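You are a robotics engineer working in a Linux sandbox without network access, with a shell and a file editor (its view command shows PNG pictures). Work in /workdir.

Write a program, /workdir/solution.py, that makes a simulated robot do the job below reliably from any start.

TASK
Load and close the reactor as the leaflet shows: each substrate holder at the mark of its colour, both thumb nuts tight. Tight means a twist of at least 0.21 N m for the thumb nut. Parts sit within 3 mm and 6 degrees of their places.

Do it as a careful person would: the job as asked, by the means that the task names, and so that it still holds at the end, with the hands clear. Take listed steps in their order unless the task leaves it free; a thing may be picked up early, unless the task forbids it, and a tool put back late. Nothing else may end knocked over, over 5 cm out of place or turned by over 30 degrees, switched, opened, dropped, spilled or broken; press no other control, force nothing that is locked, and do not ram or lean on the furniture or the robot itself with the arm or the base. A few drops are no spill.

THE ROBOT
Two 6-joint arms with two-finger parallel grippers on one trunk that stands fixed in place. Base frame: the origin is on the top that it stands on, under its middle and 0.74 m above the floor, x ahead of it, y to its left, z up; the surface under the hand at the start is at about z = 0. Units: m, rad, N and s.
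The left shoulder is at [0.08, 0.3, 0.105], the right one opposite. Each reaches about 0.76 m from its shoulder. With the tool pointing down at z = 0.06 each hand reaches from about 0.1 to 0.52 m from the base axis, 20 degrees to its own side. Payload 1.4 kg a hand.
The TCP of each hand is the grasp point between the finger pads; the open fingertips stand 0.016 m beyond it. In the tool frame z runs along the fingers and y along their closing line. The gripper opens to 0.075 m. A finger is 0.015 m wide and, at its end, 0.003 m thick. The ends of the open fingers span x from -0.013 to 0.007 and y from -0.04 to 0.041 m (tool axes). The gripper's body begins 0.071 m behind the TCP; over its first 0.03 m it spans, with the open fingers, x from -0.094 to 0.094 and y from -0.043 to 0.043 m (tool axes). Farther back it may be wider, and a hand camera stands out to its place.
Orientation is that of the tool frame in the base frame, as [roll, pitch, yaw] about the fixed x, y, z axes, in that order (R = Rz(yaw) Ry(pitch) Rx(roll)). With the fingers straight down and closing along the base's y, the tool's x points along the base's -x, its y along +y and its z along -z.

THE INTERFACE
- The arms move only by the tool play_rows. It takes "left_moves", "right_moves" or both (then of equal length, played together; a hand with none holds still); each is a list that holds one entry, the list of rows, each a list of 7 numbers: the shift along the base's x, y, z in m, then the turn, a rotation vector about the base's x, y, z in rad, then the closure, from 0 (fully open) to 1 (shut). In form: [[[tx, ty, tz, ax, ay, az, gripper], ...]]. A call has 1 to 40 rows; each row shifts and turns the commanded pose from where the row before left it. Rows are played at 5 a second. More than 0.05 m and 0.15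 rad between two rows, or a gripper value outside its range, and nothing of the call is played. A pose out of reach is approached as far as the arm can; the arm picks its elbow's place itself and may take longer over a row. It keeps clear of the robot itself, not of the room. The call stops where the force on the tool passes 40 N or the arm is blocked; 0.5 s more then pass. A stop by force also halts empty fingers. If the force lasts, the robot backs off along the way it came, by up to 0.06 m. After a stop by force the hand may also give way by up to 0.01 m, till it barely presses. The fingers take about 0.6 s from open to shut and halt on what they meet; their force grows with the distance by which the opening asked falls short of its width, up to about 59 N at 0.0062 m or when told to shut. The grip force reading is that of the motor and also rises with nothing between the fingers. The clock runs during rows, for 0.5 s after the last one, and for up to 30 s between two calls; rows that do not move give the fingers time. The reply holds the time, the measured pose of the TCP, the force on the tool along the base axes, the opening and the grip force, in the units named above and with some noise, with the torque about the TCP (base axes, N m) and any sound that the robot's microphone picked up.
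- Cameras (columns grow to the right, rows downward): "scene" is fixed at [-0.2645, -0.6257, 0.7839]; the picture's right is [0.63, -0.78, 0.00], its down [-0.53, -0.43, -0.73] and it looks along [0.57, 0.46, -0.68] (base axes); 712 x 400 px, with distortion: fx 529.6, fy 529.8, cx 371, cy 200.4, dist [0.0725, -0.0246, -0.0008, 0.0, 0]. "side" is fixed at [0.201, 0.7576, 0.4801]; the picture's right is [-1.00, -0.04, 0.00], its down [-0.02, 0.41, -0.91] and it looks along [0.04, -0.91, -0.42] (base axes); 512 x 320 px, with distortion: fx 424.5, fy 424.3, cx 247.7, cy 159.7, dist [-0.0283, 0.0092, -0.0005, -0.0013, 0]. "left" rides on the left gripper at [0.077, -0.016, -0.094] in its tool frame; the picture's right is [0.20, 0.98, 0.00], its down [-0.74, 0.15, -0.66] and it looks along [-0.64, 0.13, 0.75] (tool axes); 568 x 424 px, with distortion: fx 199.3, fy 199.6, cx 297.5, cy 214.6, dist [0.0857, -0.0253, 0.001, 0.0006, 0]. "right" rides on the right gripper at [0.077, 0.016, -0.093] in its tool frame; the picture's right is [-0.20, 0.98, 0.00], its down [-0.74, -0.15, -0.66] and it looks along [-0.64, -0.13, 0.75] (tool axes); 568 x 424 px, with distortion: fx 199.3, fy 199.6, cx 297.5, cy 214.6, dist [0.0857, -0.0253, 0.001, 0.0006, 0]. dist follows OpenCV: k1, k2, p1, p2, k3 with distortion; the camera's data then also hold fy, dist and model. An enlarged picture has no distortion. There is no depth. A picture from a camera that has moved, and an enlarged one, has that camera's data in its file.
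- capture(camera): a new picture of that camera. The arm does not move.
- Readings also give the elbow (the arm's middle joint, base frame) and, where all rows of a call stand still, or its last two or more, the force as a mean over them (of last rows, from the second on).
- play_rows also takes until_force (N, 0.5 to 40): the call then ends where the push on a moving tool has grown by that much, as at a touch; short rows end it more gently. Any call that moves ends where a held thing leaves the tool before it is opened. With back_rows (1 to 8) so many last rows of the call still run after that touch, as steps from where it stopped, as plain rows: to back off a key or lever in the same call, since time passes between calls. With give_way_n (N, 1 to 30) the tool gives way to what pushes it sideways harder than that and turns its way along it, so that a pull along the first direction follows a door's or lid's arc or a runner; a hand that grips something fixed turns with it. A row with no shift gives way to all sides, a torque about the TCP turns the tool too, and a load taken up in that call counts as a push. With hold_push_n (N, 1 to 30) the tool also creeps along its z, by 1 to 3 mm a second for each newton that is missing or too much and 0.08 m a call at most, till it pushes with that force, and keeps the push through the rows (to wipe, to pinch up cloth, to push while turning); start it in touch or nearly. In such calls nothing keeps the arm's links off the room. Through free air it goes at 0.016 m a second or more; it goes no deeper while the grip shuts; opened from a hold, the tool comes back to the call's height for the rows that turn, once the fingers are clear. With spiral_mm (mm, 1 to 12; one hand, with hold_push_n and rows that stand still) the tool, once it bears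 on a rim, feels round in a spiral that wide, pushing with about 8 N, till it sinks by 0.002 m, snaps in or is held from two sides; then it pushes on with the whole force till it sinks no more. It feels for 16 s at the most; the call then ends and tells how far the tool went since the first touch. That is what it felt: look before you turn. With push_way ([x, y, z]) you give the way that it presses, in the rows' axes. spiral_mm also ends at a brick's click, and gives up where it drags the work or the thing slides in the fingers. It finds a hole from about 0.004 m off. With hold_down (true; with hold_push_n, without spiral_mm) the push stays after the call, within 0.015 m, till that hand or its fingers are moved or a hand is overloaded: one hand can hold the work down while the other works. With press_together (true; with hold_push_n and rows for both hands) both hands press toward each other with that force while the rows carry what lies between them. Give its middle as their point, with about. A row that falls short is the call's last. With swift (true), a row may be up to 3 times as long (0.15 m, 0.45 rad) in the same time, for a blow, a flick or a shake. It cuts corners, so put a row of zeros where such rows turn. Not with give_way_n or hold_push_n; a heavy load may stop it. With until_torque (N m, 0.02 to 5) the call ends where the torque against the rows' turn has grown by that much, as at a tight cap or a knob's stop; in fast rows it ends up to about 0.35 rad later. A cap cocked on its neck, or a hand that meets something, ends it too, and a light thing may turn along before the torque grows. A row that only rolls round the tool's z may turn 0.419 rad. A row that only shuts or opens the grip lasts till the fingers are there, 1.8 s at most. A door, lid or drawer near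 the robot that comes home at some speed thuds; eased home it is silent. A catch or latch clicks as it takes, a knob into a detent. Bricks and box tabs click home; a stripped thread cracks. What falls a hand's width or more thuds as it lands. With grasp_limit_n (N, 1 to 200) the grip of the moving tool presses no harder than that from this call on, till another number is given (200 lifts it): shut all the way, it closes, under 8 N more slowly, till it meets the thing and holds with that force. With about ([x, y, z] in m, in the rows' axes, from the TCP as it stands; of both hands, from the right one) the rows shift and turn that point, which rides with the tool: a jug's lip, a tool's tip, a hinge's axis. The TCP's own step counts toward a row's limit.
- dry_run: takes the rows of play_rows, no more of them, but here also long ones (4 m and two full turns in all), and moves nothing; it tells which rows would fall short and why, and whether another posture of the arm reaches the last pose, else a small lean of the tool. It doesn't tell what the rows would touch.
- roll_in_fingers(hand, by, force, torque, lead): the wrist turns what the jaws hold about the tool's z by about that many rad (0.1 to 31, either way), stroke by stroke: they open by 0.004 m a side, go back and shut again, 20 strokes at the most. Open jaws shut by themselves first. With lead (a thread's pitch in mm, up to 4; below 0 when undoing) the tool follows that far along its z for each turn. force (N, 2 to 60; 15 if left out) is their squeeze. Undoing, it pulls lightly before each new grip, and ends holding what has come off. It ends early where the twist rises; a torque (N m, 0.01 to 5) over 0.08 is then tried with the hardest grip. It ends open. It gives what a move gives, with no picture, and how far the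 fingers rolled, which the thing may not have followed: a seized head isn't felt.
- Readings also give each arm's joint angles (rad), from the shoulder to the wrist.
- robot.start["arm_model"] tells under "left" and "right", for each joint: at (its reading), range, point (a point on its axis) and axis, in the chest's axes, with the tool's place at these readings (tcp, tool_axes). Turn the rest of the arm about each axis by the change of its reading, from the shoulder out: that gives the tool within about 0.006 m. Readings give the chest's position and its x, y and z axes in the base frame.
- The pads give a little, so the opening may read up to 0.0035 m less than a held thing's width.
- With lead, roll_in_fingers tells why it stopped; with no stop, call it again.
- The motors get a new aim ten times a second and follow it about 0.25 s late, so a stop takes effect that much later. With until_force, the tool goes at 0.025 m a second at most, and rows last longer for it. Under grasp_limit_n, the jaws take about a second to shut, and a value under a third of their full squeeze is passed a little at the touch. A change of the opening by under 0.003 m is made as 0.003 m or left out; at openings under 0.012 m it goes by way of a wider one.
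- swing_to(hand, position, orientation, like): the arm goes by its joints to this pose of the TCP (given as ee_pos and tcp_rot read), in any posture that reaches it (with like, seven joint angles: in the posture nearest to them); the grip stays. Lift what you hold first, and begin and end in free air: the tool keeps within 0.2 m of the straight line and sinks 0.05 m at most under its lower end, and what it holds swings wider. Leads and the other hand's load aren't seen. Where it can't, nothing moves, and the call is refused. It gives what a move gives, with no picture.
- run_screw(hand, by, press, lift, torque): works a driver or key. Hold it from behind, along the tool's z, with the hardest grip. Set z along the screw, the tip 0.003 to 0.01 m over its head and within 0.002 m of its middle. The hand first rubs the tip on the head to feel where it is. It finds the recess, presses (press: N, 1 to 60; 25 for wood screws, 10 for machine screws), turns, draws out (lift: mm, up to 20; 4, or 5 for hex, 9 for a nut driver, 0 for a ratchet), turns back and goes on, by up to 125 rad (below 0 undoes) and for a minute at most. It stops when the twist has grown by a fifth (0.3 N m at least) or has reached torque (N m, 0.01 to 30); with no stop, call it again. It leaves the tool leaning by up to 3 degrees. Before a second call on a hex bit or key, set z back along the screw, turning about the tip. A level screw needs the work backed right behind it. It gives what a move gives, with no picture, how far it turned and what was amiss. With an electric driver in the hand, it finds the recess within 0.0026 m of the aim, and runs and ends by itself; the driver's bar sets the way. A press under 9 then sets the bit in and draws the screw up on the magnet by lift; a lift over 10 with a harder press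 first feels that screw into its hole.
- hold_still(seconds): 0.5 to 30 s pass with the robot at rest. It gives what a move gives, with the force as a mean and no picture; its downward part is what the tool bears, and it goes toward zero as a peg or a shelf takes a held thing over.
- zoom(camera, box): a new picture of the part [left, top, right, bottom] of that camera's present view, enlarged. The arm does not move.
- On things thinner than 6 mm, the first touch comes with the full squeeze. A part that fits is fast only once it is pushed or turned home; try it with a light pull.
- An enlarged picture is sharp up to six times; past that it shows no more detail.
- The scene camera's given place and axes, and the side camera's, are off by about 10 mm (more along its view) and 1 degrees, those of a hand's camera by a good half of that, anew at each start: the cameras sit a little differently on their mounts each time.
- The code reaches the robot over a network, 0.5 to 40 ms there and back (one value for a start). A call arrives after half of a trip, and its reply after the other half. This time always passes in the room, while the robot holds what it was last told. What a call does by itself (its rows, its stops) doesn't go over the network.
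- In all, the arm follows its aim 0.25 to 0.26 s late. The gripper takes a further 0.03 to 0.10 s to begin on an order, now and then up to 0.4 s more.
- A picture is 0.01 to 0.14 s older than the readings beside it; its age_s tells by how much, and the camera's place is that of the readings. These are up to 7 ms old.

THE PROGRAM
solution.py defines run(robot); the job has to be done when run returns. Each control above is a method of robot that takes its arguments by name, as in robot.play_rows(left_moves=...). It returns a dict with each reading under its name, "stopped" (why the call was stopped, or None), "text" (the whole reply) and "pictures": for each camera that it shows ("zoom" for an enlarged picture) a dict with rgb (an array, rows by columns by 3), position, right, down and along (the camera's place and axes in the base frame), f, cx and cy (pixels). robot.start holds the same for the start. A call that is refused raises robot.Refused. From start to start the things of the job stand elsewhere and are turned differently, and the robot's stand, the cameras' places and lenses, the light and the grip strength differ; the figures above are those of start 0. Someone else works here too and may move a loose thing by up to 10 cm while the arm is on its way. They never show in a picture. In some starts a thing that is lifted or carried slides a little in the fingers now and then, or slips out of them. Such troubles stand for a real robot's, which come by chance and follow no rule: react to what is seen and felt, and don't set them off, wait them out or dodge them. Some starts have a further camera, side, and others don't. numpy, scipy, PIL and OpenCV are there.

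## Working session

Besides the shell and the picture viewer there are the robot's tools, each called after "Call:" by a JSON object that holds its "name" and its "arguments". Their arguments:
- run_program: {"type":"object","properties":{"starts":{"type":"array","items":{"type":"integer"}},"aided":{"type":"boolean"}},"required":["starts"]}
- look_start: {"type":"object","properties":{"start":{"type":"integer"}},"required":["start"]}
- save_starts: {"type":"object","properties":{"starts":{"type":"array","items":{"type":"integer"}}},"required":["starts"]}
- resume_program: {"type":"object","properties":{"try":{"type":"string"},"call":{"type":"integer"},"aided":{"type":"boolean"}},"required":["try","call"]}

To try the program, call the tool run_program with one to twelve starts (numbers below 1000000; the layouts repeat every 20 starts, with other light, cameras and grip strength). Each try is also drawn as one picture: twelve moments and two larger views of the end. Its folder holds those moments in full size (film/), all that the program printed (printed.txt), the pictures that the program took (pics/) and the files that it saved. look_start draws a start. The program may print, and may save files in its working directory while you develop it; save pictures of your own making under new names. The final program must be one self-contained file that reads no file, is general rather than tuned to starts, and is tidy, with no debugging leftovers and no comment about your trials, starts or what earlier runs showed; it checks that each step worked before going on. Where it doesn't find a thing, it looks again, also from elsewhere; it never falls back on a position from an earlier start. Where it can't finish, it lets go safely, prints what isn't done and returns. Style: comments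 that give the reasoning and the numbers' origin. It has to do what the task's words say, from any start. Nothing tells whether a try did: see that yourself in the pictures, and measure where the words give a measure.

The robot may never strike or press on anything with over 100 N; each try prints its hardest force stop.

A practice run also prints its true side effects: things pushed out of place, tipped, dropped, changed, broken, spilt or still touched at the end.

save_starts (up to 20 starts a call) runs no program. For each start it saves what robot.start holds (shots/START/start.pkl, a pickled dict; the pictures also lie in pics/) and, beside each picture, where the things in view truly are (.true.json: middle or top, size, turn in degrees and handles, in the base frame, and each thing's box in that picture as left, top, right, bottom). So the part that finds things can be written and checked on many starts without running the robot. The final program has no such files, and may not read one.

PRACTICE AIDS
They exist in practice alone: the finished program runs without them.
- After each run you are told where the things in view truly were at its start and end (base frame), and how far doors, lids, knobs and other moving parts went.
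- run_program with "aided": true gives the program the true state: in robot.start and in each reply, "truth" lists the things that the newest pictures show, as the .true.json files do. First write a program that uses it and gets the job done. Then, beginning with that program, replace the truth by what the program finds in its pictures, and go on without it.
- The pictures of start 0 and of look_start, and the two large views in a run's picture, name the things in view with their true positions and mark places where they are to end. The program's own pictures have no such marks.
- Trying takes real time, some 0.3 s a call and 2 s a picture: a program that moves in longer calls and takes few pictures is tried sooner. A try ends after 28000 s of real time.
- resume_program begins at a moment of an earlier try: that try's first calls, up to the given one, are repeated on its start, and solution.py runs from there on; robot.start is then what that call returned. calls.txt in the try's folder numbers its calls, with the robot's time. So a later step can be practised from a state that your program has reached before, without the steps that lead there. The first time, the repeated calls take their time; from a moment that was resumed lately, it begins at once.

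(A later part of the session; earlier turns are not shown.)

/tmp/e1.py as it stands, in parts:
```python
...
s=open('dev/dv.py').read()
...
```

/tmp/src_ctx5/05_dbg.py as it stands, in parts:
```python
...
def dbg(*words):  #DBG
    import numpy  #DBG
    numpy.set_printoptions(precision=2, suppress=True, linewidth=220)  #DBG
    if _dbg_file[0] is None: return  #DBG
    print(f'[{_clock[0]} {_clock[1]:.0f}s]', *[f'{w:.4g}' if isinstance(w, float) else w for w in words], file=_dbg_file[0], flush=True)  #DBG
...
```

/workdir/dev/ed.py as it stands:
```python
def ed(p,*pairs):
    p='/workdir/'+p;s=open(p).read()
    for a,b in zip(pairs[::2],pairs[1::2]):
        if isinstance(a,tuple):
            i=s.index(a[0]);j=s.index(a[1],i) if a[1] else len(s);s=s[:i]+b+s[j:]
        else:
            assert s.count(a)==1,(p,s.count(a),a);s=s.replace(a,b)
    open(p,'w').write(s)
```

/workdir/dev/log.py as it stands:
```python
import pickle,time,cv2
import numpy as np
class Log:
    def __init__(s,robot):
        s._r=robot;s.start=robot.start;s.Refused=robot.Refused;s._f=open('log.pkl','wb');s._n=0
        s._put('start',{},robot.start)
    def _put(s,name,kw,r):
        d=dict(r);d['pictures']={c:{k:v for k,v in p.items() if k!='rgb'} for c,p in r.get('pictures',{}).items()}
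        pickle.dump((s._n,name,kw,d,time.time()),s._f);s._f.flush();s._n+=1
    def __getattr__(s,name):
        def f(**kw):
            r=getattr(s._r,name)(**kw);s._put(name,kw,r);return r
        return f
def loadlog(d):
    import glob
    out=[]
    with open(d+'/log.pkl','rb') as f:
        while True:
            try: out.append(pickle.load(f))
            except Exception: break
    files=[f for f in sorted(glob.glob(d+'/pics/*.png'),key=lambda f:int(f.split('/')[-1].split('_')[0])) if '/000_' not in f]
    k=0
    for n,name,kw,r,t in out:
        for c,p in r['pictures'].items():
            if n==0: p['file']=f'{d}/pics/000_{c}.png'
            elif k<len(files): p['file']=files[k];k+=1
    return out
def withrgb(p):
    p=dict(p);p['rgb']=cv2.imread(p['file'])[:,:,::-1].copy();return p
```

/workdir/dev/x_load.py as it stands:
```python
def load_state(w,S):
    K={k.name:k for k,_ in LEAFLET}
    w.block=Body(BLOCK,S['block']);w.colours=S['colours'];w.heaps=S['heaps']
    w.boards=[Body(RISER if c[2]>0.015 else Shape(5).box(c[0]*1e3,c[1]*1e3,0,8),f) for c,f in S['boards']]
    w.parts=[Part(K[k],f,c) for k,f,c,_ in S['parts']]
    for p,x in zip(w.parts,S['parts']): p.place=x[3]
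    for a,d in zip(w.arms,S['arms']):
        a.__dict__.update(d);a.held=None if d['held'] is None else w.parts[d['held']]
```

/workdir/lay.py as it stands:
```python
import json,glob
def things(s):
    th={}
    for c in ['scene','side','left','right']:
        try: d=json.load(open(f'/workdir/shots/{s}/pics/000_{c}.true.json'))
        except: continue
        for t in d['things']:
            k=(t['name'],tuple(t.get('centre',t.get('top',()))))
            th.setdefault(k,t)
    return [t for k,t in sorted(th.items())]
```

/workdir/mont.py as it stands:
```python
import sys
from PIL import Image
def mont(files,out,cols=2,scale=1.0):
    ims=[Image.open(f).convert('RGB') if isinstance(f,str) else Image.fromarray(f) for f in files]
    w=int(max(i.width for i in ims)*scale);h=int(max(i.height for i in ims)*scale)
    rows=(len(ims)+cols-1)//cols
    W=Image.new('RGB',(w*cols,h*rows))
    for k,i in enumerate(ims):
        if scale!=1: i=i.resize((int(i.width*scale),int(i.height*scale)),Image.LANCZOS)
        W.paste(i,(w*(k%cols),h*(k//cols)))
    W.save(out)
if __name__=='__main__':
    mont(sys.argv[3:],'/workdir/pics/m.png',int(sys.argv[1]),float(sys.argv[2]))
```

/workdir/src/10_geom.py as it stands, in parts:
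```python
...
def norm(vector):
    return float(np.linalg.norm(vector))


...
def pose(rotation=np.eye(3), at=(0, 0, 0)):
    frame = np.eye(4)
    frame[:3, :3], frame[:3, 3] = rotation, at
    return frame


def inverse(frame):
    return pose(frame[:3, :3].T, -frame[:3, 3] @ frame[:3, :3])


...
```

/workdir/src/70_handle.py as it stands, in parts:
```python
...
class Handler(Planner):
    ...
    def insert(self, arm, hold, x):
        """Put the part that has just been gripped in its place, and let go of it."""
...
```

Call:
{"name": "run_program", "arguments": {"starts": [61,62,63,65,67,68,70,73,75,76,77,79], "aided": true}}

```text
start 61: the program ran to its end; ended at 991 s after 529 calls; force stops 0; side effects: none; picture: runs/030_start61/film.png
truly, at the start (base frame, m): reactor block middle [0.323, -0.102, 0.058], turned 71.0 degrees; white liner middle [0.367, 0.278, 0.034], turned 39.0 degrees; blue substrate holder middle [0.224, 0.197, 0.038], turned -35.0 degrees; liner lid middle [0.285, 0.256, 0.021], turned 108.0 degrees; white liner middle [0.38, 0.186, 0.034], turned -94.0 degrees; orange substrate holder middle [0.23, 0.097, 0.038], turned -90.0 degrees; liner lid middle [0.305, 0.17, 0.021], turned -90.0 degrees; white liner middle [0.458, 0.127, 0.018], turned 95.0 degrees; green substrate holder middle [0.23, 0.243, 0.038], turned -90.0 degrees; liner lid middle [0.305, 0.097, 0.021], turned -90.0 degrees; clamp bar middle [0.345, -0.385, 0.024], turned -90.0 degrees; disc spring pack middle [0.255, -0.295, 0.014], turned -90.0 degrees; disc spring pack middle [0.405, -0.306, 0.006], turned -21.0 degrees; thumb nut middle [0.198, -0.37, 0.013], turned -31.0 degrees; thumb nut middle [0.286, -0.479, 0.017], turned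 -145.0 degrees; reactor leaflet middle [0.562, -0.307, 0.133], turned -84.0 degrees
truly, at the end (base frame, m): 
Looking again: the left arm stopped: stopped in row 40 (left hand): the held thing left the tool; the commanded pose is now the measured one.
Looking again: no clear way for the right arm.
Looking again: the right arm stopped: stopped in row 7 (right hand): the held thing left the tool; the commanded pose is now the measured one.
Looking again: the spring pack has been moved.
Looking again: the clamp bar has been moved.
Looking again: the spring pack has been moved.
Looking again: the spring pack has been moved.
Looking again: the clamp bar has been moved.
Looking again: the clamp bar has been moved.
Looking again: the clamp bar has been moved.
Looking again: the clamp bar has been moved.
Looking again: the clamp bar has been moved.
Looking again: the clamp bar has been moved.
Giving up: the same step has failed too often.
Not done: 1 x liner not in place.
Not done: 3 x holder not in place.
Not done: 3 x lid not in place.
Not done: 1 x clamp bar not in place.
Not done: 2 x spring pack not in place.
Not done: 2 x thumb nut not in place.
Not done: the thumb nuts are not tight.

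start 62: the program ran to its end; ended at 3881 s after 2436 calls; force stops 0; side effects: none; picture: runs/030_start62/film.png
truly, at the start (base frame, m): reactor block middle [0.339, -0.022, 0.058], turned 13.0 degrees; white liner middle [0.461, 0.328, 0.034], turned 66.0 degrees; blue substrate holder middle [0.286, 0.221, 0.038], turned -89.0 degrees; liner lid middle [0.379, 0.296, 0.021], turned -89.0 degrees; white liner middle [0.434, 0.251, 0.034], turned -6.0 degrees; orange substrate holder middle [0.271, 0.147, 0.038], turned 171.0 degrees; liner lid middle [0.361, 0.222, 0.021], turned -89.0 degrees; white liner middle [0.437, 0.15, 0.034], turned -89.0 degrees; green substrate holder middle [0.3, 0.282, 0.038], turned 150.0 degrees; liner lid middle [0.362, 0.149, 0.021], turned -89.0 degrees; clamp bar middle [0.402, -0.336, 0.024], turned -87.0 degrees; disc spring pack middle [0.317, -0.221, 0.014], turned -43.0 degrees; disc spring pack middle [0.246, -0.267, 0.006], turned 36.0 degrees; thumb nut middle [0.243, -0.328, 0.009], turned -18.0 degrees; thumb nut middle [0.316, -0.43, 0.017], turned -87.0 degrees; clamp board middle [0.352, -0.338, 0.01], turned -87.0 degrees
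truly, at the end (base frame, m): reactor block middle [0.339, -0.022, 0.058], turned 13.0 degrees; white liner middle [0.394, -0.009, 0.046], turned 44.0 degrees; blue substrate holder middle [0.284, -0.034, 0.054], turned -122.0 degrees; liner lid middle [0.394, -0.009, 0.077], turned 23.0 degrees; white liner middle [0.339, -0.021, 0.046], turned -45.0 degrees; orange substrate holder middle [0.34, -0.023, 0.054], turned 167.0 degrees; liner lid middle [0.339, -0.022, 0.078], turned -119.0 degrees; white liner middle [0.285, -0.034, 0.046], turned -128.0 degrees; green substrate holder middle [0.394, -0.009, 0.054], turned 111.0 degrees; liner lid middle [0.285, -0.034, 0.078], turned -104.0 degrees; clamp bar middle [0.326, 0.06, 0.004], turned 8.0 degrees; disc spring pack middle [0.317, -0.221, 0.014], turned -43.0 degrees; disc spring pack middle [0.246, -0.267, 0.006], turned 36.0 degrees; thumb nut middle [0.243, -0.328, 0.009], turned -18.0 degrees; thumb nut middle [0.316, -0.43, 0.017], turned -87.0 degrees; blue t-shirt middle [0.287, 0.523, 0.044], its own corners (two of the hem, then the upper outer ends) [[0.193, 0.514, 0.003], [0.297, 0.541, 0.002], [0.206, 0.394, 0.012], [0.218, 0.582, 0.001]], the middle of its top edge [0.397, 0.49, 0.005], 12% lying open
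Looking again: the right arm stopped: stopped in row 27 (right hand): the held thing left the tool; the commanded pose is now the measured one.
Looking again: the clamp bar is not in its place.
Looking again: the fingers have missed the clamp bar.
Looking again: there is no way to take the clamp bar to its place.
Looking again: there is no way to take the clamp bar to its place.
Looking again: the clamp bar is not where it was.
Looking again: the clamp bar is not where it was.
Looking again: the clamp bar is not where it was.
Looking again: the clamp bar is not where it was.
Giving up: a clamp bar is nowhere to be seen.
Not done: 1 x clamp bar not in place.
Not done: 2 x spring pack not in place.
Not done: 2 x thumb nut not in place.
Not done: the thumb nuts are not tight.

start 63: the program ran to its end; ended at 1737 s after 993 calls; force stops 0; side effects: none; picture: runs/030_start63/film.png
truly, at the start (base frame, m): reactor block middle [0.298, -0.094, 0.058], turned -88.0 degrees; white liner middle [0.379, 0.224, 0.034], turned 140.0 degrees; blue substrate holder middle [0.217, 0.2, 0.038], turned -63.0 degrees; liner lid middle [0.284, 0.288, 0.019], turned 27.0 degrees; white liner middle [0.401, 0.155, 0.034], turned 87.0 degrees; orange substrate holder middle [0.23, 0.097, 0.038], turned -90.0 degrees; liner lid middle [0.305, 0.17, 0.021], turned -90.0 degrees; white liner middle [0.38, 0.097, 0.034], turned -90.0 degrees; green substrate holder middle [0.214, 0.257, 0.038], turned -115.0 degrees; liner lid middle [0.305, 0.097, 0.021], turned -90.0 degrees; clamp bar middle [0.31, -0.372, 0.024], turned -87.0 degrees; disc spring pack middle [0.216, -0.286, 0.014], turned -87.0 degrees; disc spring pack middle [0.402, -0.371, 0.006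], turned 101.0 degrees; thumb nut middle [0.411, -0.428, 0.009], turned -120.0 degrees; thumb nut middle [0.224, -0.466, 0.017], turned -87.0 degrees; reactor leaflet middle [0.568, -0.332, 0.133], turned -93.0 degrees
truly, at the end (base frame, m): reactor block middle [0.299, -0.094, 0.058], turned -88.0 degrees; white liner middle [0.3, -0.149, 0.046], turned 134.0 degrees; liner lid middle [0.3, -0.149, 0.078], turned -121.0 degrees; white liner middle [0.299, -0.093, 0.046], turned 59.0 degrees; orange substrate holder middle [0.3, -0.092, 0.054], turned 95.0 degrees; liner lid middle [0.299, -0.093, 0.078], turned -112.0 degrees; white liner middle [0.297, -0.037, 0.046], turned 44.0 degrees; green substrate holder middle [0.301, -0.15, 0.054], turned -139.0 degrees; liner lid middle [0.297, -0.037, 0.078], turned 58.0 degrees; clamp bar middle [0.299, -0.093, 0.094], turned 92.0 degrees; disc spring pack middle [0.295, 0.004, 0.103], turned 118.0 degrees; disc spring pack middle [0.301, -0.191, 0.103], turned -58.0 degrees; thumb nut middle [0.296, 0.004, 0.118], turned -38.0 degrees; thumb nut middle [0.301, -0.191, 0.118], turned -1.0 degrees; blue t-shirt middle [0.237, 0.473, 0.044], its own corners (two of the hem, then the upper outer ends) [[0.143, 0.464, 0.003], [0.247, 0.491, 0.002], [0.156, 0.344, 0.012], [0.168, 0.532, 0.001]], the middle of its top edge [0.347, 0.44, 0.005], 12% lying open; clamp board middle [0.26, -0.374, 0.01], turned -87.0 degrees
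The reactor is loaded and closed.

start 65: the program ran to its end; ended at 1834 s after 1055 calls; force stops 0; side effects: none; picture: runs/030_start65/film.png
truly, at the start (base frame, m): reactor block middle [0.348, -0.086, 0.058], turned -2.0 degrees; white liner middle [0.443, 0.331, 0.034], turned 10.0 degrees; blue substrate holder middle [0.253, 0.216, 0.038], turned 108.0 degrees; liner lid middle [0.362, 0.301, 0.021], turned -144.0 degrees; white liner middle [0.445, 0.253, 0.034], turned 90.0 degrees; orange substrate holder middle [0.247, 0.145, 0.038], turned -52.0 degrees; liner lid middle [0.351, 0.221, 0.021], turned -88.0 degrees; white liner middle [0.429, 0.152, 0.034], turned -88.0 degrees; green substrate holder middle [0.25, 0.294, 0.038], turned 140.0 degrees; liner lid middle [0.328, 0.149, 0.021], turned -91.0 degrees; clamp bar middle [0.41, -0.336, 0.024], turned -94.0 degrees; disc spring pack middle [0.337, -0.209, 0.014], turned 141.0 degrees; disc spring pack middle [0.262, -0.352, 0.011], turned -54.0 degrees; thumb nut middle [0.36, -0.344, 0.017], turned -165.0 degrees; thumb nut middle [0.314, -0.42, 0.017], turned -94.0 degrees; clamp board middle [0.36, -0.333, 0.01], turned -94.0 degrees
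truly, at the end (base frame, m): reactor block middle [0.348, -0.086, 0.058], turned -2.0 degrees; white liner middle [0.404, -0.087, 0.046], turned 13.0 degrees; blue substrate holder middle [0.292, -0.085, 0.054], turned 42.0 degrees; liner lid middle [0.404, -0.087, 0.077], turned 96.0 degrees; white liner middle [0.349, -0.086, 0.046], turned 69.0 degrees; liner lid middle [0.349, -0.085, 0.077], turned -64.0 degrees; white liner middle [0.292, -0.084, 0.046], turned -135.0 degrees; green substrate holder middle [0.404, -0.086, 0.054], turned -1.0 degrees; liner lid middle [0.292, -0.084, 0.078], turned 84.0 degrees; clamp bar middle [0.348, -0.085, 0.093], turned -2.0 degrees; disc spring pack middle [0.25, -0.083, 0.103], turned 111.0 degrees; disc spring pack middle [0.447, -0.088, 0.102], turned 120.0 degrees; thumb nut middle [0.25, -0.083, 0.118], turned 114.0 degrees; thumb nut middle [0.446, -0.088, 0.117], turned -42.0 degrees; blue t-shirt middle [0.287, 0.523, 0.044], its own corners (two of the hem, then the upper outer ends) [[0.193, 0.514, 0.003], [0.297, 0.541, 0.002], [0.206, 0.394, 0.012], [0.218, 0.582, 0.001]], the middle of its top edge [0.397, 0.49, 0.005], 12% lying open; clamp board middle [0.36, -0.333, 0.01], turned -94.0 degrees
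Looking again: the left arm cannot reach there.
Looking again: the right arm stopped: stopped in row 5 (right hand): the held thing left the tool; the commanded pose is now the measured one.
The reactor is loaded and closed.

start 67: the program ran to its end; ended at 1611 s after 1041 calls; force stops 0; side effects: reactor nut1 is still touched; picture: runs/030_start67/film.png
truly, at the start (base frame, m): reactor block middle [0.324, 0.018, 0.058], turned -168.0 degrees; white liner middle [0.435, 0.353, 0.034], turned 141.0 degrees; blue substrate holder middle [0.281, 0.298, 0.038], turned 84.0 degrees; liner lid middle [0.355, 0.343, 0.021], turned -90.0 degrees; white liner middle [0.461, 0.272, 0.034], turned -143.0 degrees; orange substrate holder middle [0.257, 0.244, 0.038], turned -151.0 degrees; liner lid middle [0.38, 0.272, 0.021], turned -24.0 degrees; white liner middle [0.43, 0.197, 0.034], turned -90.0 degrees; green substrate holder middle [0.323, 0.414, 0.012], turned 179.0 degrees; liner lid middle [0.355, 0.197, 0.021], turned -90.0 degrees; clamp bar middle [0.395, -0.285, 0.024], turned -90.0 degrees; disc spring pack middle [0.24, -0.186, 0.011], turned -85.0 degrees; disc spring pack middle [0.246, -0.248, 0.01], turned -77.0 degrees; thumb nut middle [0.245, -0.357, 0.01], turned 166.0 degrees; thumb nut middle [0.305, -0.375, 0.017], turned -90.0 degrees; liner board middle [0.355, 0.27, 0.004], turned -90.0 degrees
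truly, at the end (base frame, m): reactor block middle [0.324, 0.018, 0.058], turned -168.0 degrees; white liner middle [0.323, 0.018, 0.046], turned 80.0 degrees; blue substrate holder middle [0.377, 0.03, 0.054], turned -173.0 degrees; liner lid middle [0.268, 0.007, 0.078], turned -139.0 degrees; white liner middle [0.378, 0.03, 0.046], turned -179.0 degrees; orange substrate holder middle [0.322, 0.019, 0.054], turned -170.0 degrees; liner lid middle [0.323, 0.018, 0.077], turned -66.0 degrees; white liner middle [0.269, 0.007, 0.046], turned -6.0 degrees; green substrate holder middle [0.269, 0.007, 0.054], turned 32.0 degrees; liner lid middle [0.378, 0.03, 0.077], turned 34.0 degrees; clamp bar middle [0.324, 0.019, 0.093], turned 12.0 degrees; disc spring pack middle [0.228, -0.001, 0.103], turned 165.0 degrees; disc spring pack middle [0.419, 0.038, 0.103], turned 93.0 degrees; thumb nut middle [0.245, -0.357, 0.01], turned 166.0 degrees; thumb nut middle [0.049, -0.048, 0.373], turned -7.0 degrees
Looking again: the left arm stopped: stopped in row 6 (left hand): the held thing left the tool; the commanded pose is now the measured one.
Looking again: the left arm stopped: stopped in row 9 (left hand): the held thing left the tool; the commanded pose is now the measured one.
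Looking again: the green holder is not where it was.
Looking again: the spring pack has been moved.
Looking again: the lid is not where it was.
Looking again: the left arm stopped: stopped in row 7 (left hand): the held thing left the tool; the commanded pose is now the measured one.
Looking again: the clamp bar does not lie as it did.
Looking again: the clamp bar does not lie as it did.
Looking again: the clamp bar does not lie as it did.
Looking again: the right arm stopped: stopped in row 5 (right hand): the held thing left the tool; the commanded pose is now the measured one.
Looking again: the block is not where it was.
Looking again: the right arm stopped: out of reach.
Looking again: no clear way for the right arm.
Looking again: no clear way for the right arm.
Looking again: no clear way for the right arm.
Looking again: the right arm cannot reach there.
Looking again: the right arm cannot reach there.
Looking again: the right arm cannot reach there.
Looking again: the right arm cannot reach there.
Looking again: the right arm cannot reach there.
Looking again: the right arm cannot reach there.
Looking again: the right arm cannot reach there.
Looking again: the right arm cannot reach there.
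Looking again: the right arm cannot reach there.
Giving up: the same step has failed too often.
Not done: 2 x thumb nut not in place.
Not done: the thumb nuts are not tight.

start 68: the program ran to its end; ended at 1801 s after 1050 calls; force stops 0; side effects: none; picture: runs/030_start68/film.png
truly, at the start (base frame, m): reactor block middle [0.326, -0.048, 0.058], turned 94.0 degrees; white liner middle [0.421, 0.3, 0.034], turned -85.0 degrees; blue substrate holder middle [0.278, 0.215, 0.038], turned -85.0 degrees; liner lid middle [0.347, 0.294, 0.021], turned -85.0 degrees; white liner middle [0.428, 0.228, 0.034], turned -85.0 degrees; orange substrate holder middle [0.207, 0.15, 0.012], turned 91.0 degrees; liner lid middle [0.353, 0.221, 0.021], turned -85.0 degrees; white liner middle [0.434, 0.155, 0.034], turned -85.0 degrees; green substrate holder middle [0.255, 0.28, 0.038], turned 53.0 degrees; liner lid middle [0.359, 0.149, 0.021], turned -85.0 degrees; clamp bar middle [0.411, -0.327, 0.024], turned -86.0 degrees; disc spring pack middle [0.315, -0.244, 0.014], turned -86.0 degrees; disc spring pack middle [0.242, -0.275, 0.006], turned 132.0 degrees; thumb nut middle [0.241, -0.354, 0.009], turned -40.0 degrees; thumb nut middle [0.277, -0.418, 0.017], turned 81.0 degrees; clamp board middle [0.361, -0.331, 0.01], turned -86.0 degrees
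truly, at the end (base frame, m): reactor block middle [0.326, -0.048, 0.058], turned 94.0 degrees; white liner middle [0.322, 0.008, 0.046], turned -135.0 degrees; blue substrate holder middle [0.33, -0.104, 0.054], turned -174.0 degrees; liner lid middle [0.322, 0.008, 0.077], turned -120.0 degrees; white liner middle [0.326, -0.048, 0.046], turned -145.0 degrees; liner lid middle [0.326, -0.048, 0.077], turned 84.0 degrees; white liner middle [0.33, -0.104, 0.046], turned -105.0 degrees; green substrate holder middle [0.323, 0.008, 0.054], turned 153.0 degrees; liner lid middle [0.33, -0.104, 0.077], turned -61.0 degrees; clamp bar middle [0.326, -0.048, 0.093], turned 94.0 degrees; disc spring pack middle [0.319, 0.05, 0.103], turned 179.0 degrees; disc spring pack middle [0.333, -0.145, 0.102], turned 90.0 degrees; thumb nut middle [0.333, -0.146, 0.117], turned 147.0 degrees; thumb nut middle [0.32, 0.05, 0.118], turned -5.0 degrees; blue t-shirt middle [0.287, 0.523, 0.044], its own corners (two of the hem, then the upper outer ends) [[0.193, 0.514, 0.003], [0.297, 0.541, 0.002], [0.206, 0.394, 0.012], [0.218, 0.582, 0.001]], the middle of its top edge [0.397, 0.49, 0.005], 12% lying open; clamp board middle [0.361, -0.331, 0.01], turned -86.0 degrees
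Looking again: the spring pack does not lie as it did.
Looking again: the spring pack is not where it was.
The reactor is loaded and closed.

start 70: the program ran to its end; ended at 2129 s after 1208 calls; force stops 0; side effects: none; picture: runs/030_start70/film.png
truly, at the start (base frame, m): reactor block middle [0.354, -0.241, 0.058], turned -2.0 degrees; white liner middle [0.465, 0.271, 0.018], turned 178.0 degrees; blue substrate holder middle [0.407, 0.161, 0.038], turned 112.0 degrees; liner lid middle [0.264, 0.12, 0.021], turned 98.0 degrees; white liner middle [0.503, 0.096, 0.018], turned 82.0 degrees; orange substrate holder middle [0.28, 0.047, 0.038], turned -90.0 degrees; liner lid middle [0.355, 0.12, 0.021], turned -90.0 degrees; white liner middle [0.43, 0.047, 0.034], turned -90.0 degrees; green substrate holder middle [0.262, 0.206, 0.038], turned -133.0 degrees; liner lid middle [0.368, 0.046, 0.021], turned -116.0 degrees; clamp bar middle [0.4, -0.443, 0.024], turned -88.0 degrees; disc spring pack middle [0.242, -0.335, 0.006], turned 68.0 degrees; disc spring pack middle [0.447, -0.422, 0.011], turned -139.0 degrees; thumb nut middle [0.349, -0.463, 0.017], turned -49.0 degrees; thumb nut middle [0.266, -0.522, 0.017], turned 71.0 degrees; blue t-shirt middle [0.287, 0.423, 0.044], its own corners (two of the hem, then the upper outer ends) [[0.193, 0.414, 0.003], [0.297, 0.441, 0.002], [0.206, 0.294, 0.012], [0.218, 0.482, 0.001]], the middle of its top edge [0.397, 0.39, 0.005], 12% lying open
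truly, at the end (base frame, m): reactor block middle [0.354, -0.24, 0.058], turned -2.0 degrees; white liner middle [0.41, -0.242, 0.046], turned -34.0 degrees; blue substrate holder middle [0.298, -0.238, 0.054], turned 70.0 degrees; liner lid middle [0.41, -0.242, 0.077], turned -97.0 degrees; white liner middle [0.354, -0.24, 0.046], turned -64.0 degrees; orange substrate holder middle [0.355, -0.241, 0.054], turned 11.0 degrees; liner lid middle [0.354, -0.241, 0.077], turned -103.0 degrees; white liner middle [0.298, -0.239, 0.046], turned -156.0 degrees; green substrate holder middle [0.411, -0.242, 0.054], turned -132.0 degrees; liner lid middle [0.298, -0.239, 0.078], turned -102.0 degrees; clamp bar middle [0.354, -0.24, 0.093], turned -2.0 degrees; disc spring pack middle [0.256, -0.238, 0.103], turned 96.0 degrees; disc spring pack middle [0.452, -0.244, 0.102], turned 140.0 degrees; thumb nut middle [0.256, -0.237, 0.118], turned -54.0 degrees; thumb nut middle [0.452, -0.243, 0.117], turned 176.0 degrees; blue t-shirt middle [0.287, 0.423, 0.044], its own corners (two of the hem, then the upper outer ends) [[0.193, 0.414, 0.003], [0.297, 0.441, 0.002], [0.206, 0.294, 0.012], [0.218, 0.482, 0.001]], the middle of its top edge [0.397, 0.39, 0.005], 12% lying open
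Looking again: the right arm stopped: stopped in row 7 (right hand): the held thing left the tool; the commanded pose is now the measured one.
Looking again: the right arm stopped: stopped in row 5 (right hand): the held thing left the tool; the commanded pose is now the measured one.
Looking again: the fingers have missed the thumb nut.
Looking again: the right arm stopped: out of reach.
The reactor is loaded and closed.

start 73: the program ran to its end; ended at 1678 s after 1026 calls; force stops 0; side effects: none; picture: runs/030_start73/film.png
truly, at the start (base frame, m): reactor block middle [0.295, -0.017, 0.058], turned -36.0 degrees; white liner middle [0.38, 0.293, 0.034], turned -90.0 degrees; blue substrate holder middle [0.292, 0.275, 0.038], turned -66.0 degrees; liner lid middle [0.286, 0.339, 0.018], turned 175.0 degrees; white liner middle [0.38, 0.22, 0.034], turned -90.0 degrees; orange substrate holder middle [0.23, 0.227, 0.038], turned 25.0 degrees; liner lid middle [0.305, 0.22, 0.021], turned -90.0 degrees; white liner middle [0.38, 0.147, 0.034], turned -90.0 degrees; green substrate holder middle [0.223, 0.317, 0.038], turned 24.0 degrees; liner lid middle [0.305, 0.147, 0.021], turned -90.0 degrees; clamp bar middle [0.345, -0.335, 0.024], turned -90.0 degrees; disc spring pack middle [0.223, -0.217, 0.014], turned -77.0 degrees; disc spring pack middle [0.232, -0.273, 0.014], turned 99.0 degrees; thumb nut middle [0.395, -0.366, 0.01], turned -51.0 degrees; thumb nut middle [0.282, -0.392, 0.017], turned 74.0 degrees; reactor leaflet middle [0.551, -0.292, 0.133], turned -93.0 degrees
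truly, at the end (base frame, m): reactor block middle [0.295, -0.017, 0.058], turned -36.0 degrees; white liner middle [0.34, -0.05, 0.046], turned -140.0 degrees; blue substrate holder middle [0.249, 0.016, 0.054], turned -113.0 degrees; liner lid middle [0.34, -0.05, 0.078], turned 122.0 degrees; white liner middle [0.295, -0.017, 0.046], turned -129.0 degrees; orange substrate holder middle [0.296, -0.017, 0.054], turned 149.0 degrees; liner lid middle [0.295, -0.017, 0.078], turned -127.0 degrees; white liner middle [0.249, 0.016, 0.046], turned -150.0 degrees; green substrate holder middle [0.34, -0.049, 0.054], turned -72.0 degrees; liner lid middle [0.249, 0.016, 0.078], turned -135.0 degrees; clamp bar middle [0.294, -0.017, 0.094], turned 144.0 degrees; disc spring pack middle [0.216, 0.041, 0.103], turned -132.0 degrees; disc spring pack middle [0.374, -0.076, 0.103], turned -153.0 degrees; thumb nut middle [0.374, -0.075, 0.118], turned -36.0 degrees; thumb nut middle [0.216, 0.041, 0.118], turned 16.0 degrees; blue t-shirt middle [0.237, 0.523, 0.044], its own corners (two of the hem, then the upper outer ends) [[0.143, 0.514, 0.003], [0.247, 0.541, 0.002], [0.156, 0.394, 0.012], [0.168, 0.582, 0.001]], the middle of its top edge [0.347, 0.49, 0.005], 12% lying open
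Looking again: the liner is not where it was.
Looking again: the spring pack does not lie as it did.
The reactor is loaded and closed.

start 75: the program ran to its end; ended at 1920 s after 1123 calls; force stops 0; side effects: none; picture: runs/030_start75/film.png
truly, at the start (base frame, m): reactor block middle [0.256, -0.09, 0.058], turned -79.0 degrees; white liner middle [0.382, 0.262, 0.034], turned -82.0 degrees; blue substrate holder middle [0.214, 0.186, 0.038], turned 166.0 degrees; liner lid middle [0.3, 0.283, 0.021], turned 178.0 degrees; white liner middle [0.393, 0.19, 0.034], turned -82.0 degrees; orange substrate holder middle [0.255, 0.096, 0.038], turned -82.0 degrees; liner lid middle [0.319, 0.179, 0.021], turned -82.0 degrees; white liner middle [0.404, 0.118, 0.034], turned -82.0 degrees; green substrate holder middle [0.246, 0.267, 0.038], turned 75.0 degrees; liner lid middle [0.329, 0.107, 0.021], turned -82.0 degrees; clamp bar middle [0.369, -0.374, 0.024], turned -89.0 degrees; disc spring pack middle [0.278, -0.286, 0.014], turned -89.0 degrees; disc spring pack middle [0.237, -0.312, 0.014], turned -146.0 degrees; thumb nut middle [0.28, -0.401, 0.017], turned -89.0 degrees; thumb nut middle [0.223, -0.437, 0.013], turned 131.0 degrees; reactor leaflet middle [0.543, -0.364, 0.133], turned -92.0 degrees
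truly, at the end (base frame, m): reactor block middle [0.255, -0.09, 0.058], turned -79.0 degrees; white liner middle [0.266, -0.145, 0.046], turned -112.0 degrees; blue substrate holder middle [0.245, -0.035, 0.054], turned -56.0 degrees; liner lid middle [0.266, -0.145, 0.078], turned 36.0 degrees; white liner middle [0.255, -0.09, 0.046], turned -136.0 degrees; orange substrate holder middle [0.254, -0.09, 0.054], turned -90.0 degrees; liner lid middle [0.244, -0.035, 0.077], turned -94.0 degrees; white liner middle [0.244, -0.035, 0.046], turned 56.0 degrees; green substrate holder middle [0.266, -0.146, 0.054], turned -24.0 degrees; liner lid middle [0.255, -0.089, 0.077], turned -113.0 degrees; clamp bar middle [0.254, -0.09, 0.093], turned 101.0 degrees; disc spring pack middle [0.235, 0.006, 0.102], turned 127.0 degrees; disc spring pack middle [0.274, -0.186, 0.103], turned -2.0 degrees; thumb nut middle [0.236, 0.006, 0.117], turned -80.0 degrees; thumb nut middle [0.274, -0.186, 0.118], turned -140.0 degrees; blue t-shirt middle [0.237, 0.473, 0.044], its own corners (two of the hem, then the upper outer ends) [[0.143, 0.464, 0.003], [0.247, 0.491, 0.002], [0.156, 0.344, 0.012], [0.168, 0.532, 0.001]], the middle of its top edge [0.347, 0.44, 0.005], 12% lying open
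Looking again: the lid is not where it was.
Looking again: no clear way for the left arm.
Looking again: the right arm stopped: stopped in row 5 (right hand): the held thing left the tool; the commanded pose is now the measured one.
Looking again: the right arm stopped: stopped in row 5 (right hand): the held thing left the tool; the commanded pose is now the measured one.
The reactor is loaded and closed.

start 76: the program ran to its end; ended at 2415 s after 1593 calls; force stops 1, the hardest at 40 N; side effects: none; picture: runs/030_start76/film.png
truly, at the start (base frame, m): reactor block middle [0.341, -0.052, 0.058], turned -7.0 degrees; white liner middle [0.284, 0.27, 0.034], turned -15.0 degrees; blue substrate holder middle [0.28, 0.22, 0.038], turned -90.0 degrees; liner lid middle [0.355, 0.293, 0.021], turned -90.0 degrees; white liner middle [0.43, 0.22, 0.034], turned -90.0 degrees; orange substrate holder middle [0.28, 0.147, 0.038], turned -90.0 degrees; liner lid middle [0.348, 0.154, 0.021], turned 143.0 degrees; white liner middle [0.505, 0.341, 0.018], turned -87.0 degrees; green substrate holder middle [0.315, 0.367, 0.012], turned 174.0 degrees; liner lid middle [0.423, 0.156, 0.021], turned -114.0 degrees; clamp bar middle [0.398, -0.303, 0.024], turned -84.0 degrees; disc spring pack middle [0.26, -0.215, 0.014], turned -105.0 degrees; disc spring pack middle [0.348, -0.333, 0.014], turned -66.0 degrees; thumb nut middle [0.262, -0.3, 0.017], turned 118.0 degrees; thumb nut middle [0.273, -0.41, 0.017], turned 9.0 degrees; clamp board middle [0.348, -0.308, 0.01], turned -84.0 degrees
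truly, at the end (base frame, m): reactor block middle [0.498, -0.056, 0.058], turned -2.0 degrees; white liner middle [0.498, -0.056, 0.046], turned -61.0 degrees; blue substrate holder middle [0.443, -0.055, 0.054], turned -122.0 degrees; liner lid middle [0.553, -0.058, 0.077], turned 162.0 degrees; white liner middle [0.442, -0.054, 0.046], turned -143.0 degrees; orange substrate holder middle [0.499, -0.056, 0.054], turned -102.0 degrees; liner lid middle [0.442, -0.054, 0.077], turned 124.0 degrees; white liner middle [0.553, -0.058, 0.046], turned 79.0 degrees; green substrate holder middle [0.553, -0.057, 0.054], turned 154.0 degrees; liner lid middle [0.498, -0.056, 0.077], turned 14.0 degrees; clamp bar middle [0.498, -0.056, 0.093], turned 178.0 degrees; disc spring pack middle [0.401, -0.053, 0.103], turned 52.0 degrees; disc spring pack middle [0.597, -0.273, 0.014], turned 175.0 degrees; thumb nut middle [0.262, -0.3, 0.017], turned 118.0 degrees; thumb nut middle [0.273, -0.41, 0.017], turned 9.0 degrees; blue t-shirt middle [0.287, 0.523, 0.044], its own corners (two of the hem, then the upper outer ends) [[0.193, 0.514, 0.004], [0.297, 0.541, 0.002], [0.207, 0.393, 0.012], [0.218, 0.582, 0.001]], the middle of its top edge [0.397, 0.49, 0.005], 12% lying open
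Looking again: the green holder is not where it was.
Looking again: the right arm stopped: stopped in row 7 (right hand): the arm was blocked; the commanded pose is now the measured one.
Looking again: the right arm stopped: stopped in row 5 (right hand): the force on the tool passed its limit at 40 N (the readings are from after the stop); the commanded pose is now the measured one.
Looking again: the right arm cannot reach there.
Looking again: the right arm stopped: out of reach.
Looking again: the spring pack is not in its place.
Looking again: the spring pack is not in its place.
Giving up: a spring pack is nowhere to be seen.
Not done: 1 x spring pack not in place.
Not done: 2 x thumb nut not in place.
Not done: the thumb nuts are not tight.

start 77: the program ran to its end; ended at 1948 s after 1137 calls; force stops 0; side effects: none; picture: runs/030_start77/film.png
truly, at the start (base frame, m): reactor block middle [0.374, -0.206, 0.058], turned 100.0 degrees; white liner middle [0.425, 0.172, 0.034], turned -85.0 degrees; blue substrate holder middle [0.281, 0.087, 0.038], turned -85.0 degrees; liner lid middle [0.365, 0.162, 0.021], turned 2.0 degrees; white liner middle [0.503, 0.13, 0.018], turned -81.0 degrees; orange substrate holder middle [0.265, 0.014, 0.038], turned -125.0 degrees; liner lid middle [0.356, 0.093, 0.021], turned -85.0 degrees; white liner middle [0.436, 0.026, 0.034], turned -85.0 degrees; green substrate holder middle [0.249, 0.14, 0.038], turned 117.0 degrees; liner lid middle [0.362, 0.021, 0.021], turned -85.0 degrees; clamp bar middle [0.395, -0.485, 0.024], turned -90.0 degrees; disc spring pack middle [0.336, -0.376, 0.014], turned 44.0 degrees; disc spring pack middle [0.456, -0.523, 0.006], turned 125.0 degrees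; thumb nut middle [0.248, -0.467, 0.013], turned -106.0 degrees; thumb nut middle [0.272, -0.575, 0.017], turned 47.0 degrees; blue t-shirt middle [0.287, 0.373, 0.044], its own corners (two of the hem, then the upper outer ends) [[0.193, 0.364, 0.003], [0.297, 0.391, 0.002], [0.206, 0.244, 0.012], [0.218, 0.432, 0.001]], the middle of its top edge [0.397, 0.34, 0.005], 12% lying open
truly, at the end (base frame, m): reactor block middle [0.374, -0.207, 0.058], turned 101.0 degrees; white liner middle [0.374, -0.207, 0.046], turned 75.0 degrees; blue substrate holder middle [0.386, -0.262, 0.054], turned 64.0 degrees; liner lid middle [0.363, -0.152, 0.077], turned -153.0 degrees; white liner middle [0.363, -0.152, 0.046], turned 177.0 degrees; orange substrate holder middle [0.373, -0.207, 0.054], turned -171.0 degrees; liner lid middle [0.374, -0.207, 0.077], turned 25.0 degrees; white liner middle [0.385, -0.261, 0.046], turned -62.0 degrees; green substrate holder middle [0.364, -0.152, 0.054], turned 79.0 degrees; liner lid middle [0.385, -0.261, 0.077], turned 71.0 degrees; clamp bar middle [0.373, -0.207, 0.093], turned -79.0 degrees; disc spring pack middle [0.393, -0.303, 0.103], turned -48.0 degrees; disc spring pack middle [0.354, -0.111, 0.103], turned 146.0 degrees; thumb nut middle [0.393, -0.303, 0.117], turned -172.0 degrees; thumb nut middle [0.355, -0.11, 0.117], turned -36.0 degrees; blue t-shirt middle [0.287, 0.373, 0.044], its own corners (two of the hem, then the upper outer ends) [[0.193, 0.364, 0.003], [0.297, 0.391, 0.002], [0.206, 0.244, 0.012], [0.218, 0.432, 0.001]], the middle of its top edge [0.397, 0.34, 0.005], 12% lying open
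The reactor is loaded and closed.

start 79: the program ran to its end; ended at 1676 s after 1152 calls; force stops 0; side effects: none; picture: runs/030_start79/film.png
truly, at the start (base frame, m): reactor block middle [0.328, -0.044, 0.058], turned 78.0 degrees; white liner middle [0.45, 0.322, 0.034], turned -173.0 degrees; blue substrate holder middle [0.303, 0.195, 0.038], turned 56.0 degrees; liner lid middle [0.328, 0.338, 0.019], turned -55.0 degrees; white liner middle [0.43, 0.22, 0.034], turned -90.0 degrees; orange substrate holder middle [0.253, 0.162, 0.038], turned -173.0 degrees; liner lid middle [0.355, 0.22, 0.021], turned -90.0 degrees; white liner middle [0.43, 0.147, 0.034], turned -90.0 degrees; green substrate holder middle [0.304, 0.263, 0.038], turned -87.0 degrees; liner lid middle [0.355, 0.147, 0.021], turned -90.0 degrees; clamp bar middle [0.388, -0.334, 0.024], turned -89.0 degrees; disc spring pack middle [0.312, -0.216, 0.014], turned 8.0 degrees; disc spring pack middle [0.25, -0.247, 0.014], turned -150.0 degrees; thumb nut middle [0.251, -0.405, 0.017], turned -99.0 degrees; thumb nut middle [0.299, -0.426, 0.017], turned -89.0 degrees; clamp board middle [0.338, -0.335, 0.01], turned -89.0 degrees
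truly, at the end (base frame, m): reactor block middle [0.327, -0.044, 0.058], turned 78.0 degrees; white liner middle [0.339, 0.01, 0.046], turned -68.0 degrees; blue substrate holder middle [0.316, -0.099, 0.054], turned -23.0 degrees; liner lid middle [0.338, 0.01, 0.078], turned -25.0 degrees; white liner middle [0.327, -0.044, 0.046], turned 19.0 degrees; orange substrate holder middle [0.328, -0.044, 0.054], turned -50.0 degrees; liner lid middle [0.327, -0.044, 0.078], turned -117.0 degrees; white liner middle [0.315, -0.099, 0.046], turned -117.0 degrees; green substrate holder middle [0.339, 0.01, 0.054], turned 19.0 degrees; liner lid middle [0.315, -0.099, 0.078], turned -76.0 degrees; clamp bar middle [0.461, -0.3, 0.004], turned -90.0 degrees; disc spring pack middle [0.312, -0.216, 0.014], turned 8.0 degrees; disc spring pack middle [0.249, -0.247, 0.014], turned -150.0 degrees; thumb nut middle [0.251, -0.405, 0.017], turned -99.0 degrees; thumb nut middle [0.299, -0.426, 0.017], turned -89.0 degrees; blue t-shirt middle [0.287, 0.523, 0.044], its own corners (two of the hem, then the upper outer ends) [[0.193, 0.514, 0.003], [0.297, 0.541, 0.002], [0.206, 0.394, 0.012], [0.218, 0.582, 0.001]], the middle of its top edge [0.397, 0.49, 0.005], 12% lying open
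Looking again: the liner does not lie as it did.
Looking again: the liner is not where it was.
Looking again: the right arm stopped: stopped in row 5 (right hand): the held thing left the tool; the commanded pose is now the measured one.
Giving up: a clamp bar is nowhere to be seen.
Not done: 1 x clamp bar not in place.
Not done: 2 x spring pack not in place.
Not done: 2 x thumb nut not in place.
Not done: the thumb nuts are not tight.
```

```bash
cd /workdir
for s in 61 62 65 67 70 75 79; do echo "== $s"; grep "TROUBLE" runs/030_start$s/dbg.txt | grep "left the tool" | sed 's/; the commanded pose is now the measured one//; s/TROUBLE the//; s/work>advance>//' | cut -c1-200; done
```

```text
== 61
[286 494s]  left arm stopped: stopped in row 40 (left hand): the held thing left the tool move_part>set_down>go_to_first>follow>play
[310 544s]  right arm stopped: stopped in row 7 (right hand): the held thing left the tool move_part>set_down>go_to_first>follow>play
== 62
[521 792s]  right arm stopped: stopped in row 27 (right hand): the held thing left the tool move_part>insert>bring>go_to_first>follow>play
== 65
[1027 1780s]  right arm stopped: stopped in row 5 (right hand): the held thing left the tool tighten>screw>turn>steer>play
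== 67
[148 245s]  left arm stopped: stopped in row 6 (left hand): the held thing left the tool move_part>insert>bring>go_to_first>follow>play
[250 399s]  left arm stopped: stopped in row 9 (left hand): the held thing left the tool move_part>set_down>go_to_first>follow>play
[602 970s]  left arm stopped: stopped in row 7 (left hand): the held thing left the tool move_part>insert>bring>rise>glide>steer>play
[846 1348s]  right arm stopped: stopped in row 5 (right hand): the held thing left the tool move_part>set_down>go_to_first>follow>play
== 70
[898 1565s]  right arm stopped: stopped in row 7 (right hand): the held thing left the tool move_part>insert>bring>go_to_first>follow>play
[1060 1872s]  right arm stopped: stopped in row 5 (right hand): the held thing left the tool tighten>screw>turn>steer>play
== 75
[942 1578s]  right arm stopped: stopped in row 5 (right hand): the held thing left the tool move_part>screw>turn>steer>play
[1081 1846s]  right arm stopped: stopped in row 5 (right hand): the held thing left the tool tighten>screw>turn>steer>play
== 79
[728 1067s]  right arm stopped: stopped in row 5 (right hand): the held thing left the tool move_part>insert>bring>go_to_first>follow>play
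```

```bash
cd /workdir && n=$(grep -n "was blocked" runs/030_start76/dbg.txt | head -1 | cut -d: -f1); sed -n "$((n-14)),$((n+14))p" runs/030_start76/dbg.txt | cut -c1-230
```

```text
[831 1297s]  miss [ 0.29  0.15 -5.98 -2.62 13.95 -0.  ] [([0.437, -0.063, 0.13], 1)]
[831 1297s] DIP 2
[832 1300s]   steer 4 left [-2.    5.59  2.   -1.    0.    0.  ] [ 0.49 -0.74 -2.83] trim [-3. -7.  3. -8. -3. -4.] F [-3.4 -2.  -1.6] [0.02 0.   0.03]
[834 1300s] bearings right 0.742 [ 0.26  0.47  0.94 -3.33 -3.81  3.68]
[834 1300s] grip 0.9771 [-0.03  0.01  0.   -0.42 -7.31  0.87]
[835 1300s] watch 0.7949 [ 0.14 -0.03  1.33  0.39 -0.48  0.  ] from [-0.43  0.9   0.07] 0.2988
[835 1300s]  miss [ -0.05   0.48   4.31  10.26 -10.82  -0.  ] [([0.438, -0.063, 0.12], 1)]
[835 1300s] PUSH 0
[836 1303s]   steer 4 left [  1.23  11.02  -2.04 -20.51   4.83   3.99] [ 4.99  1.73 -4.16] trim [-3. -7.  3. -8. -3. -4.] F [ 0.7 -0.2  1.8] [-0.01  0.02  0.  ]
[838 1303s] bearings right 0.7013 [ 2.58 -0.99  0.95  3.9   2.76 -5.73]
[838 1303s] grip 0.8989 [-0.05  0.25  0.16 -5.37 -1.86 -5.1 ]
[839 1303s] watch 0.7059 [ 0.38  0.21  0.16  0.19  0.38 -0.  ] from [-0.43  0.9   0.1 ] 0.2995
[839 1303s]  miss [ 0.15  0.38 14.54  3.94 -4.8   0.  ] [([0.438, -0.063, 0.11], 1)]
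[839 1303s] PUSH 0
[840 1306s] REPLY play_rows stopped in row 7 (right hand): the arm was blocked; the commanded pose is now the measured one ['stops so far: 1', 'stopped in row 7 (right hand): the arm was blocked; the commanded pose is now the meas
[840 1306s] TROUBLE the right arm stopped: stopped in row 7 (right hand): the arm was blocked; the commanded pose is now the measured one work>advance>move_part>insert>dip_in>press_home>shift>glide>steer>play
[841 1308s] REPLY play_rows None ['stops so far: 1']
[841 1308s]   steer 2 left [ 0. -2.  6.  2. -1.  6.] [-2.09  0.4  -1.05] trim [ -6.   1. -18.  14.  -1.  -8.] F [2.  0.5 1.1] [-0.01  0.04  0.03]
[842 1309s] REPLY play_rows None ['stops so far: 1']
[842 1309s]   steer 2 left [ -1.   0. -16.   7.   0. -16.] [ 0.54 -0.3   3.99] trim [-3. -7.  3. -8. -3. -4.] F [-2.3 -0.4 -2.2] [ 0.03 -0.04  0.05]
[842 1309s]  miss [-39.24 -13.44  16.45 -72.91  -0.61   0.  ] [([0.476, -0.05, 0.108], 4)]
[843 1312s] REPLY play_rows stopped in row 5 (right hand): the force on the tool passed its limit at 40 N (the readings are from after the stop); the commanded pose is now the measured one ['stops so far: 2, the hardest at 40 N', 
[843 1312s] TROUBLE the right arm stopped: stopped in row 5 (right hand): the force on the tool passed its limit at 40 N (the readings are from after the stop); the commanded pose is now the measured one work>recover>free_hands>pu
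[844 1313s] REPLY play_rows None ['stops so far: 2, the hardest at 40 N']
[844 1313s]   steer 2 left [0. 0. 0. 2. 0. 0.] [-0.37  0.11 -0.09] trim [ -6.   1. -18.  14.  -1.  -8.] F [-0.8  0.7  0.2] [-0.03 -0.01  0.03]
[845 1315s] REPLY play_rows None ['stops so far: 2, the hardest at 40 N']
[845 1315s]   steer 2 left [  0.   7. -21.  10.   0.  -7.] [0.75 0.25 2.01] trim [-3. -7.  3. -8. -3. -4.] F [ 1.1  1.5 -3.8] [ 0.06 -0.07  0.06]
[845 1315s]  miss [ -67.35  -27.02   17.95 -159.52   84.33    0.  ] [([0.504, -0.037, 0.106], 9)]
[846 1320s] REPLY play_rows None ['the right forearm leant on something, up to 5 N', 'stops so far: 2, the hardest at 40 N']
```

```bash
cd /workdir && grep "plan spring" runs/030_start76/dbg.txt | cut -c1-150 | head -3; cat > dev/j1.py <<'EOF'
import sys;sys.path.insert(0,'/workdir/dev')
from dv import *
d=sys.argv[1];L=loadlog(d);h=sys.argv[2]
for n in range(int(sys.argv[3]),int(sys.argv[4])+1):
    _,name,kw,r,t=L[n]
    if name!='play_rows': continue
    print(n,np.array(r[h+'_joint angles'])[[0,1,3,4,5,6]],r[h+'_ee_pos'],r[h+'_contact_force'],r[h+'_width'],(r['stopped']or'')[:50])
    if h+'_moves' in kw and str(n) in sys.argv[5:]: print((np.array(kw[h+'_moves'][0])[:,:6]*1e3).round(0).astype(int))
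EOF
python dev/j1.py runs/030_start76 right 828 843 836 840; python - <<'EOF'
import pickle;s=pickle.load(open('/workdir/shots/0/start.pkl','rb'));print(s['arm_model']['right']['range'])
EOF
```

```text
[688 1113s] plan spring pack right cost 0.385 end 1 lean 0 None
[743 1188s] plan spring pack right cost 2.163 end 0 lean 15 None
[890 1397s] plan spring pack right cost 10.45 end 1 lean -45 None
828 [0.39 0.58 1.07 1.4  1.36 1.75] [0.439, -0.0596, 0.1419] [-4.3, -1.8, -2.1] 0.0205 
832 [0.39 0.6  1.07 1.4  1.36 1.75] [0.439, -0.0585, 0.1314] [-3.4, -2.0, -1.6] 0.0205 
836 [0.38 0.6  1.12 1.36 1.34 1.74] [0.4408, -0.0611, 0.1211] [0.7, -0.2, 1.8] 0.0205 
[[  1   1   1   6  -4   2]
 [  1   1   1   6  -4   2]
 [  8  -1  -5   6  -1  -4]
 [ -3  -1   4   9 -17   0]
 [  0   0  -5   3  -4   0]
 [  0   0   0   0   0   0]
 [  0   0  -4 -13  10  -2]]
840 [0.35 0.84 0.72 1.51 1.27 1.6 ] [0.4783, -0.0489, 0.1227] [3.6, 1.5, 1.3] 0.0205 stopped in row 7 (right hand): the arm was blocked
[[ -3  -1   0   0  14   2]
 [ -3  -1   0   0  14   2]
 [ 33  -2   2  23 -19 -17]
 [ 29  -5  -2  22 -20 -16]
 [  0   1  -4 -27  10  -6]
 [  0   0   0   0   0   0]
 [  1   0   5  12 -11   2]]
841 [0.35 0.85 0.72 1.51 1.27 1.61] [0.4784, -0.0485, 0.1225] [0.6, -0.1, 0.9] 0.0205 
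842 [0.35 0.84 0.73 1.5  1.27 1.62] [0.4779, -0.0489, 0.1195] [-2.3, -0.4, -2.2] 0.0205 
843 [0.34 0.92 0.63 1.44 1.22 1.56] [0.5036, -0.0367, 0.1189] [10.7, 3.4, 3.0] 0.0205 stopped in row 5 (right hand): the force on the to
[[-2.58309, 3.01942], [-1.53589, 2.05949], [0.0, 0.0], [0.03491, 3.05433], [-1.53589, 1.53589], [0.03491, 3.10669], [-2.05949, 2.05949]]
```

```bash
cd /workdir && python - <<'EOF'
import sys;sys.path.insert(0,'dev')
from ed import ed
ed('src/10_geom.py',"    return pose(frame[:3, :3].T, -frame[:3, 3] @ frame[:3, :3])\n","    return np.linalg.inv(frame)  # transposing would let rounding errors grow in chained corrections\n")
EOF
cat > dev/j2.py <<'EOF'
"""slides seen at first sight after each pick"""
import sys,re,glob,numpy as np
for d in sorted(glob.glob(f'/workdir/runs/{sys.argv[1]}_*')):
    o=[];k='';n=0
    for l in open(d+'/dbg.txt'):
        w=l.split()
        if len(w)<3: continue
        if w[2]=='plan': k=w[3]
        if w[2]=='gripped': n+=1
        if w[2]=='grip':
            v=np.array(l.split('[')[2].strip(']\n').split(),float)
            if np.linalg.norm(v[:3])>3 or abs(v[4])>70: o.append(f'{w[0][1:]}:{k[:4]} x{v[0]:.0f} z{v[2]:.0f} p{v[4]:.0f}')
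    print(d[-2:],n,', '.join(o))
EOF
python dev/j2.py 030; python dev/j2.py 029
```

```text
61 6 
62 10 
63 15 
65 17 
67 22 735:clam x1 z5 p-0
68 16 
70 21 204:line x-1 z0 p109
73 15 579:clam x-1 z-1 p75
75 15 
76 17 852:spri x-3 z6 p-274
77 18 858:thum x-2 z-1 p114
79 10 
40 18 
41 16 
42 10 
47 11 
52 15 
56 18 624:clam x3 z3 p-21, 1010:thum x-1 z-0 p-109
```

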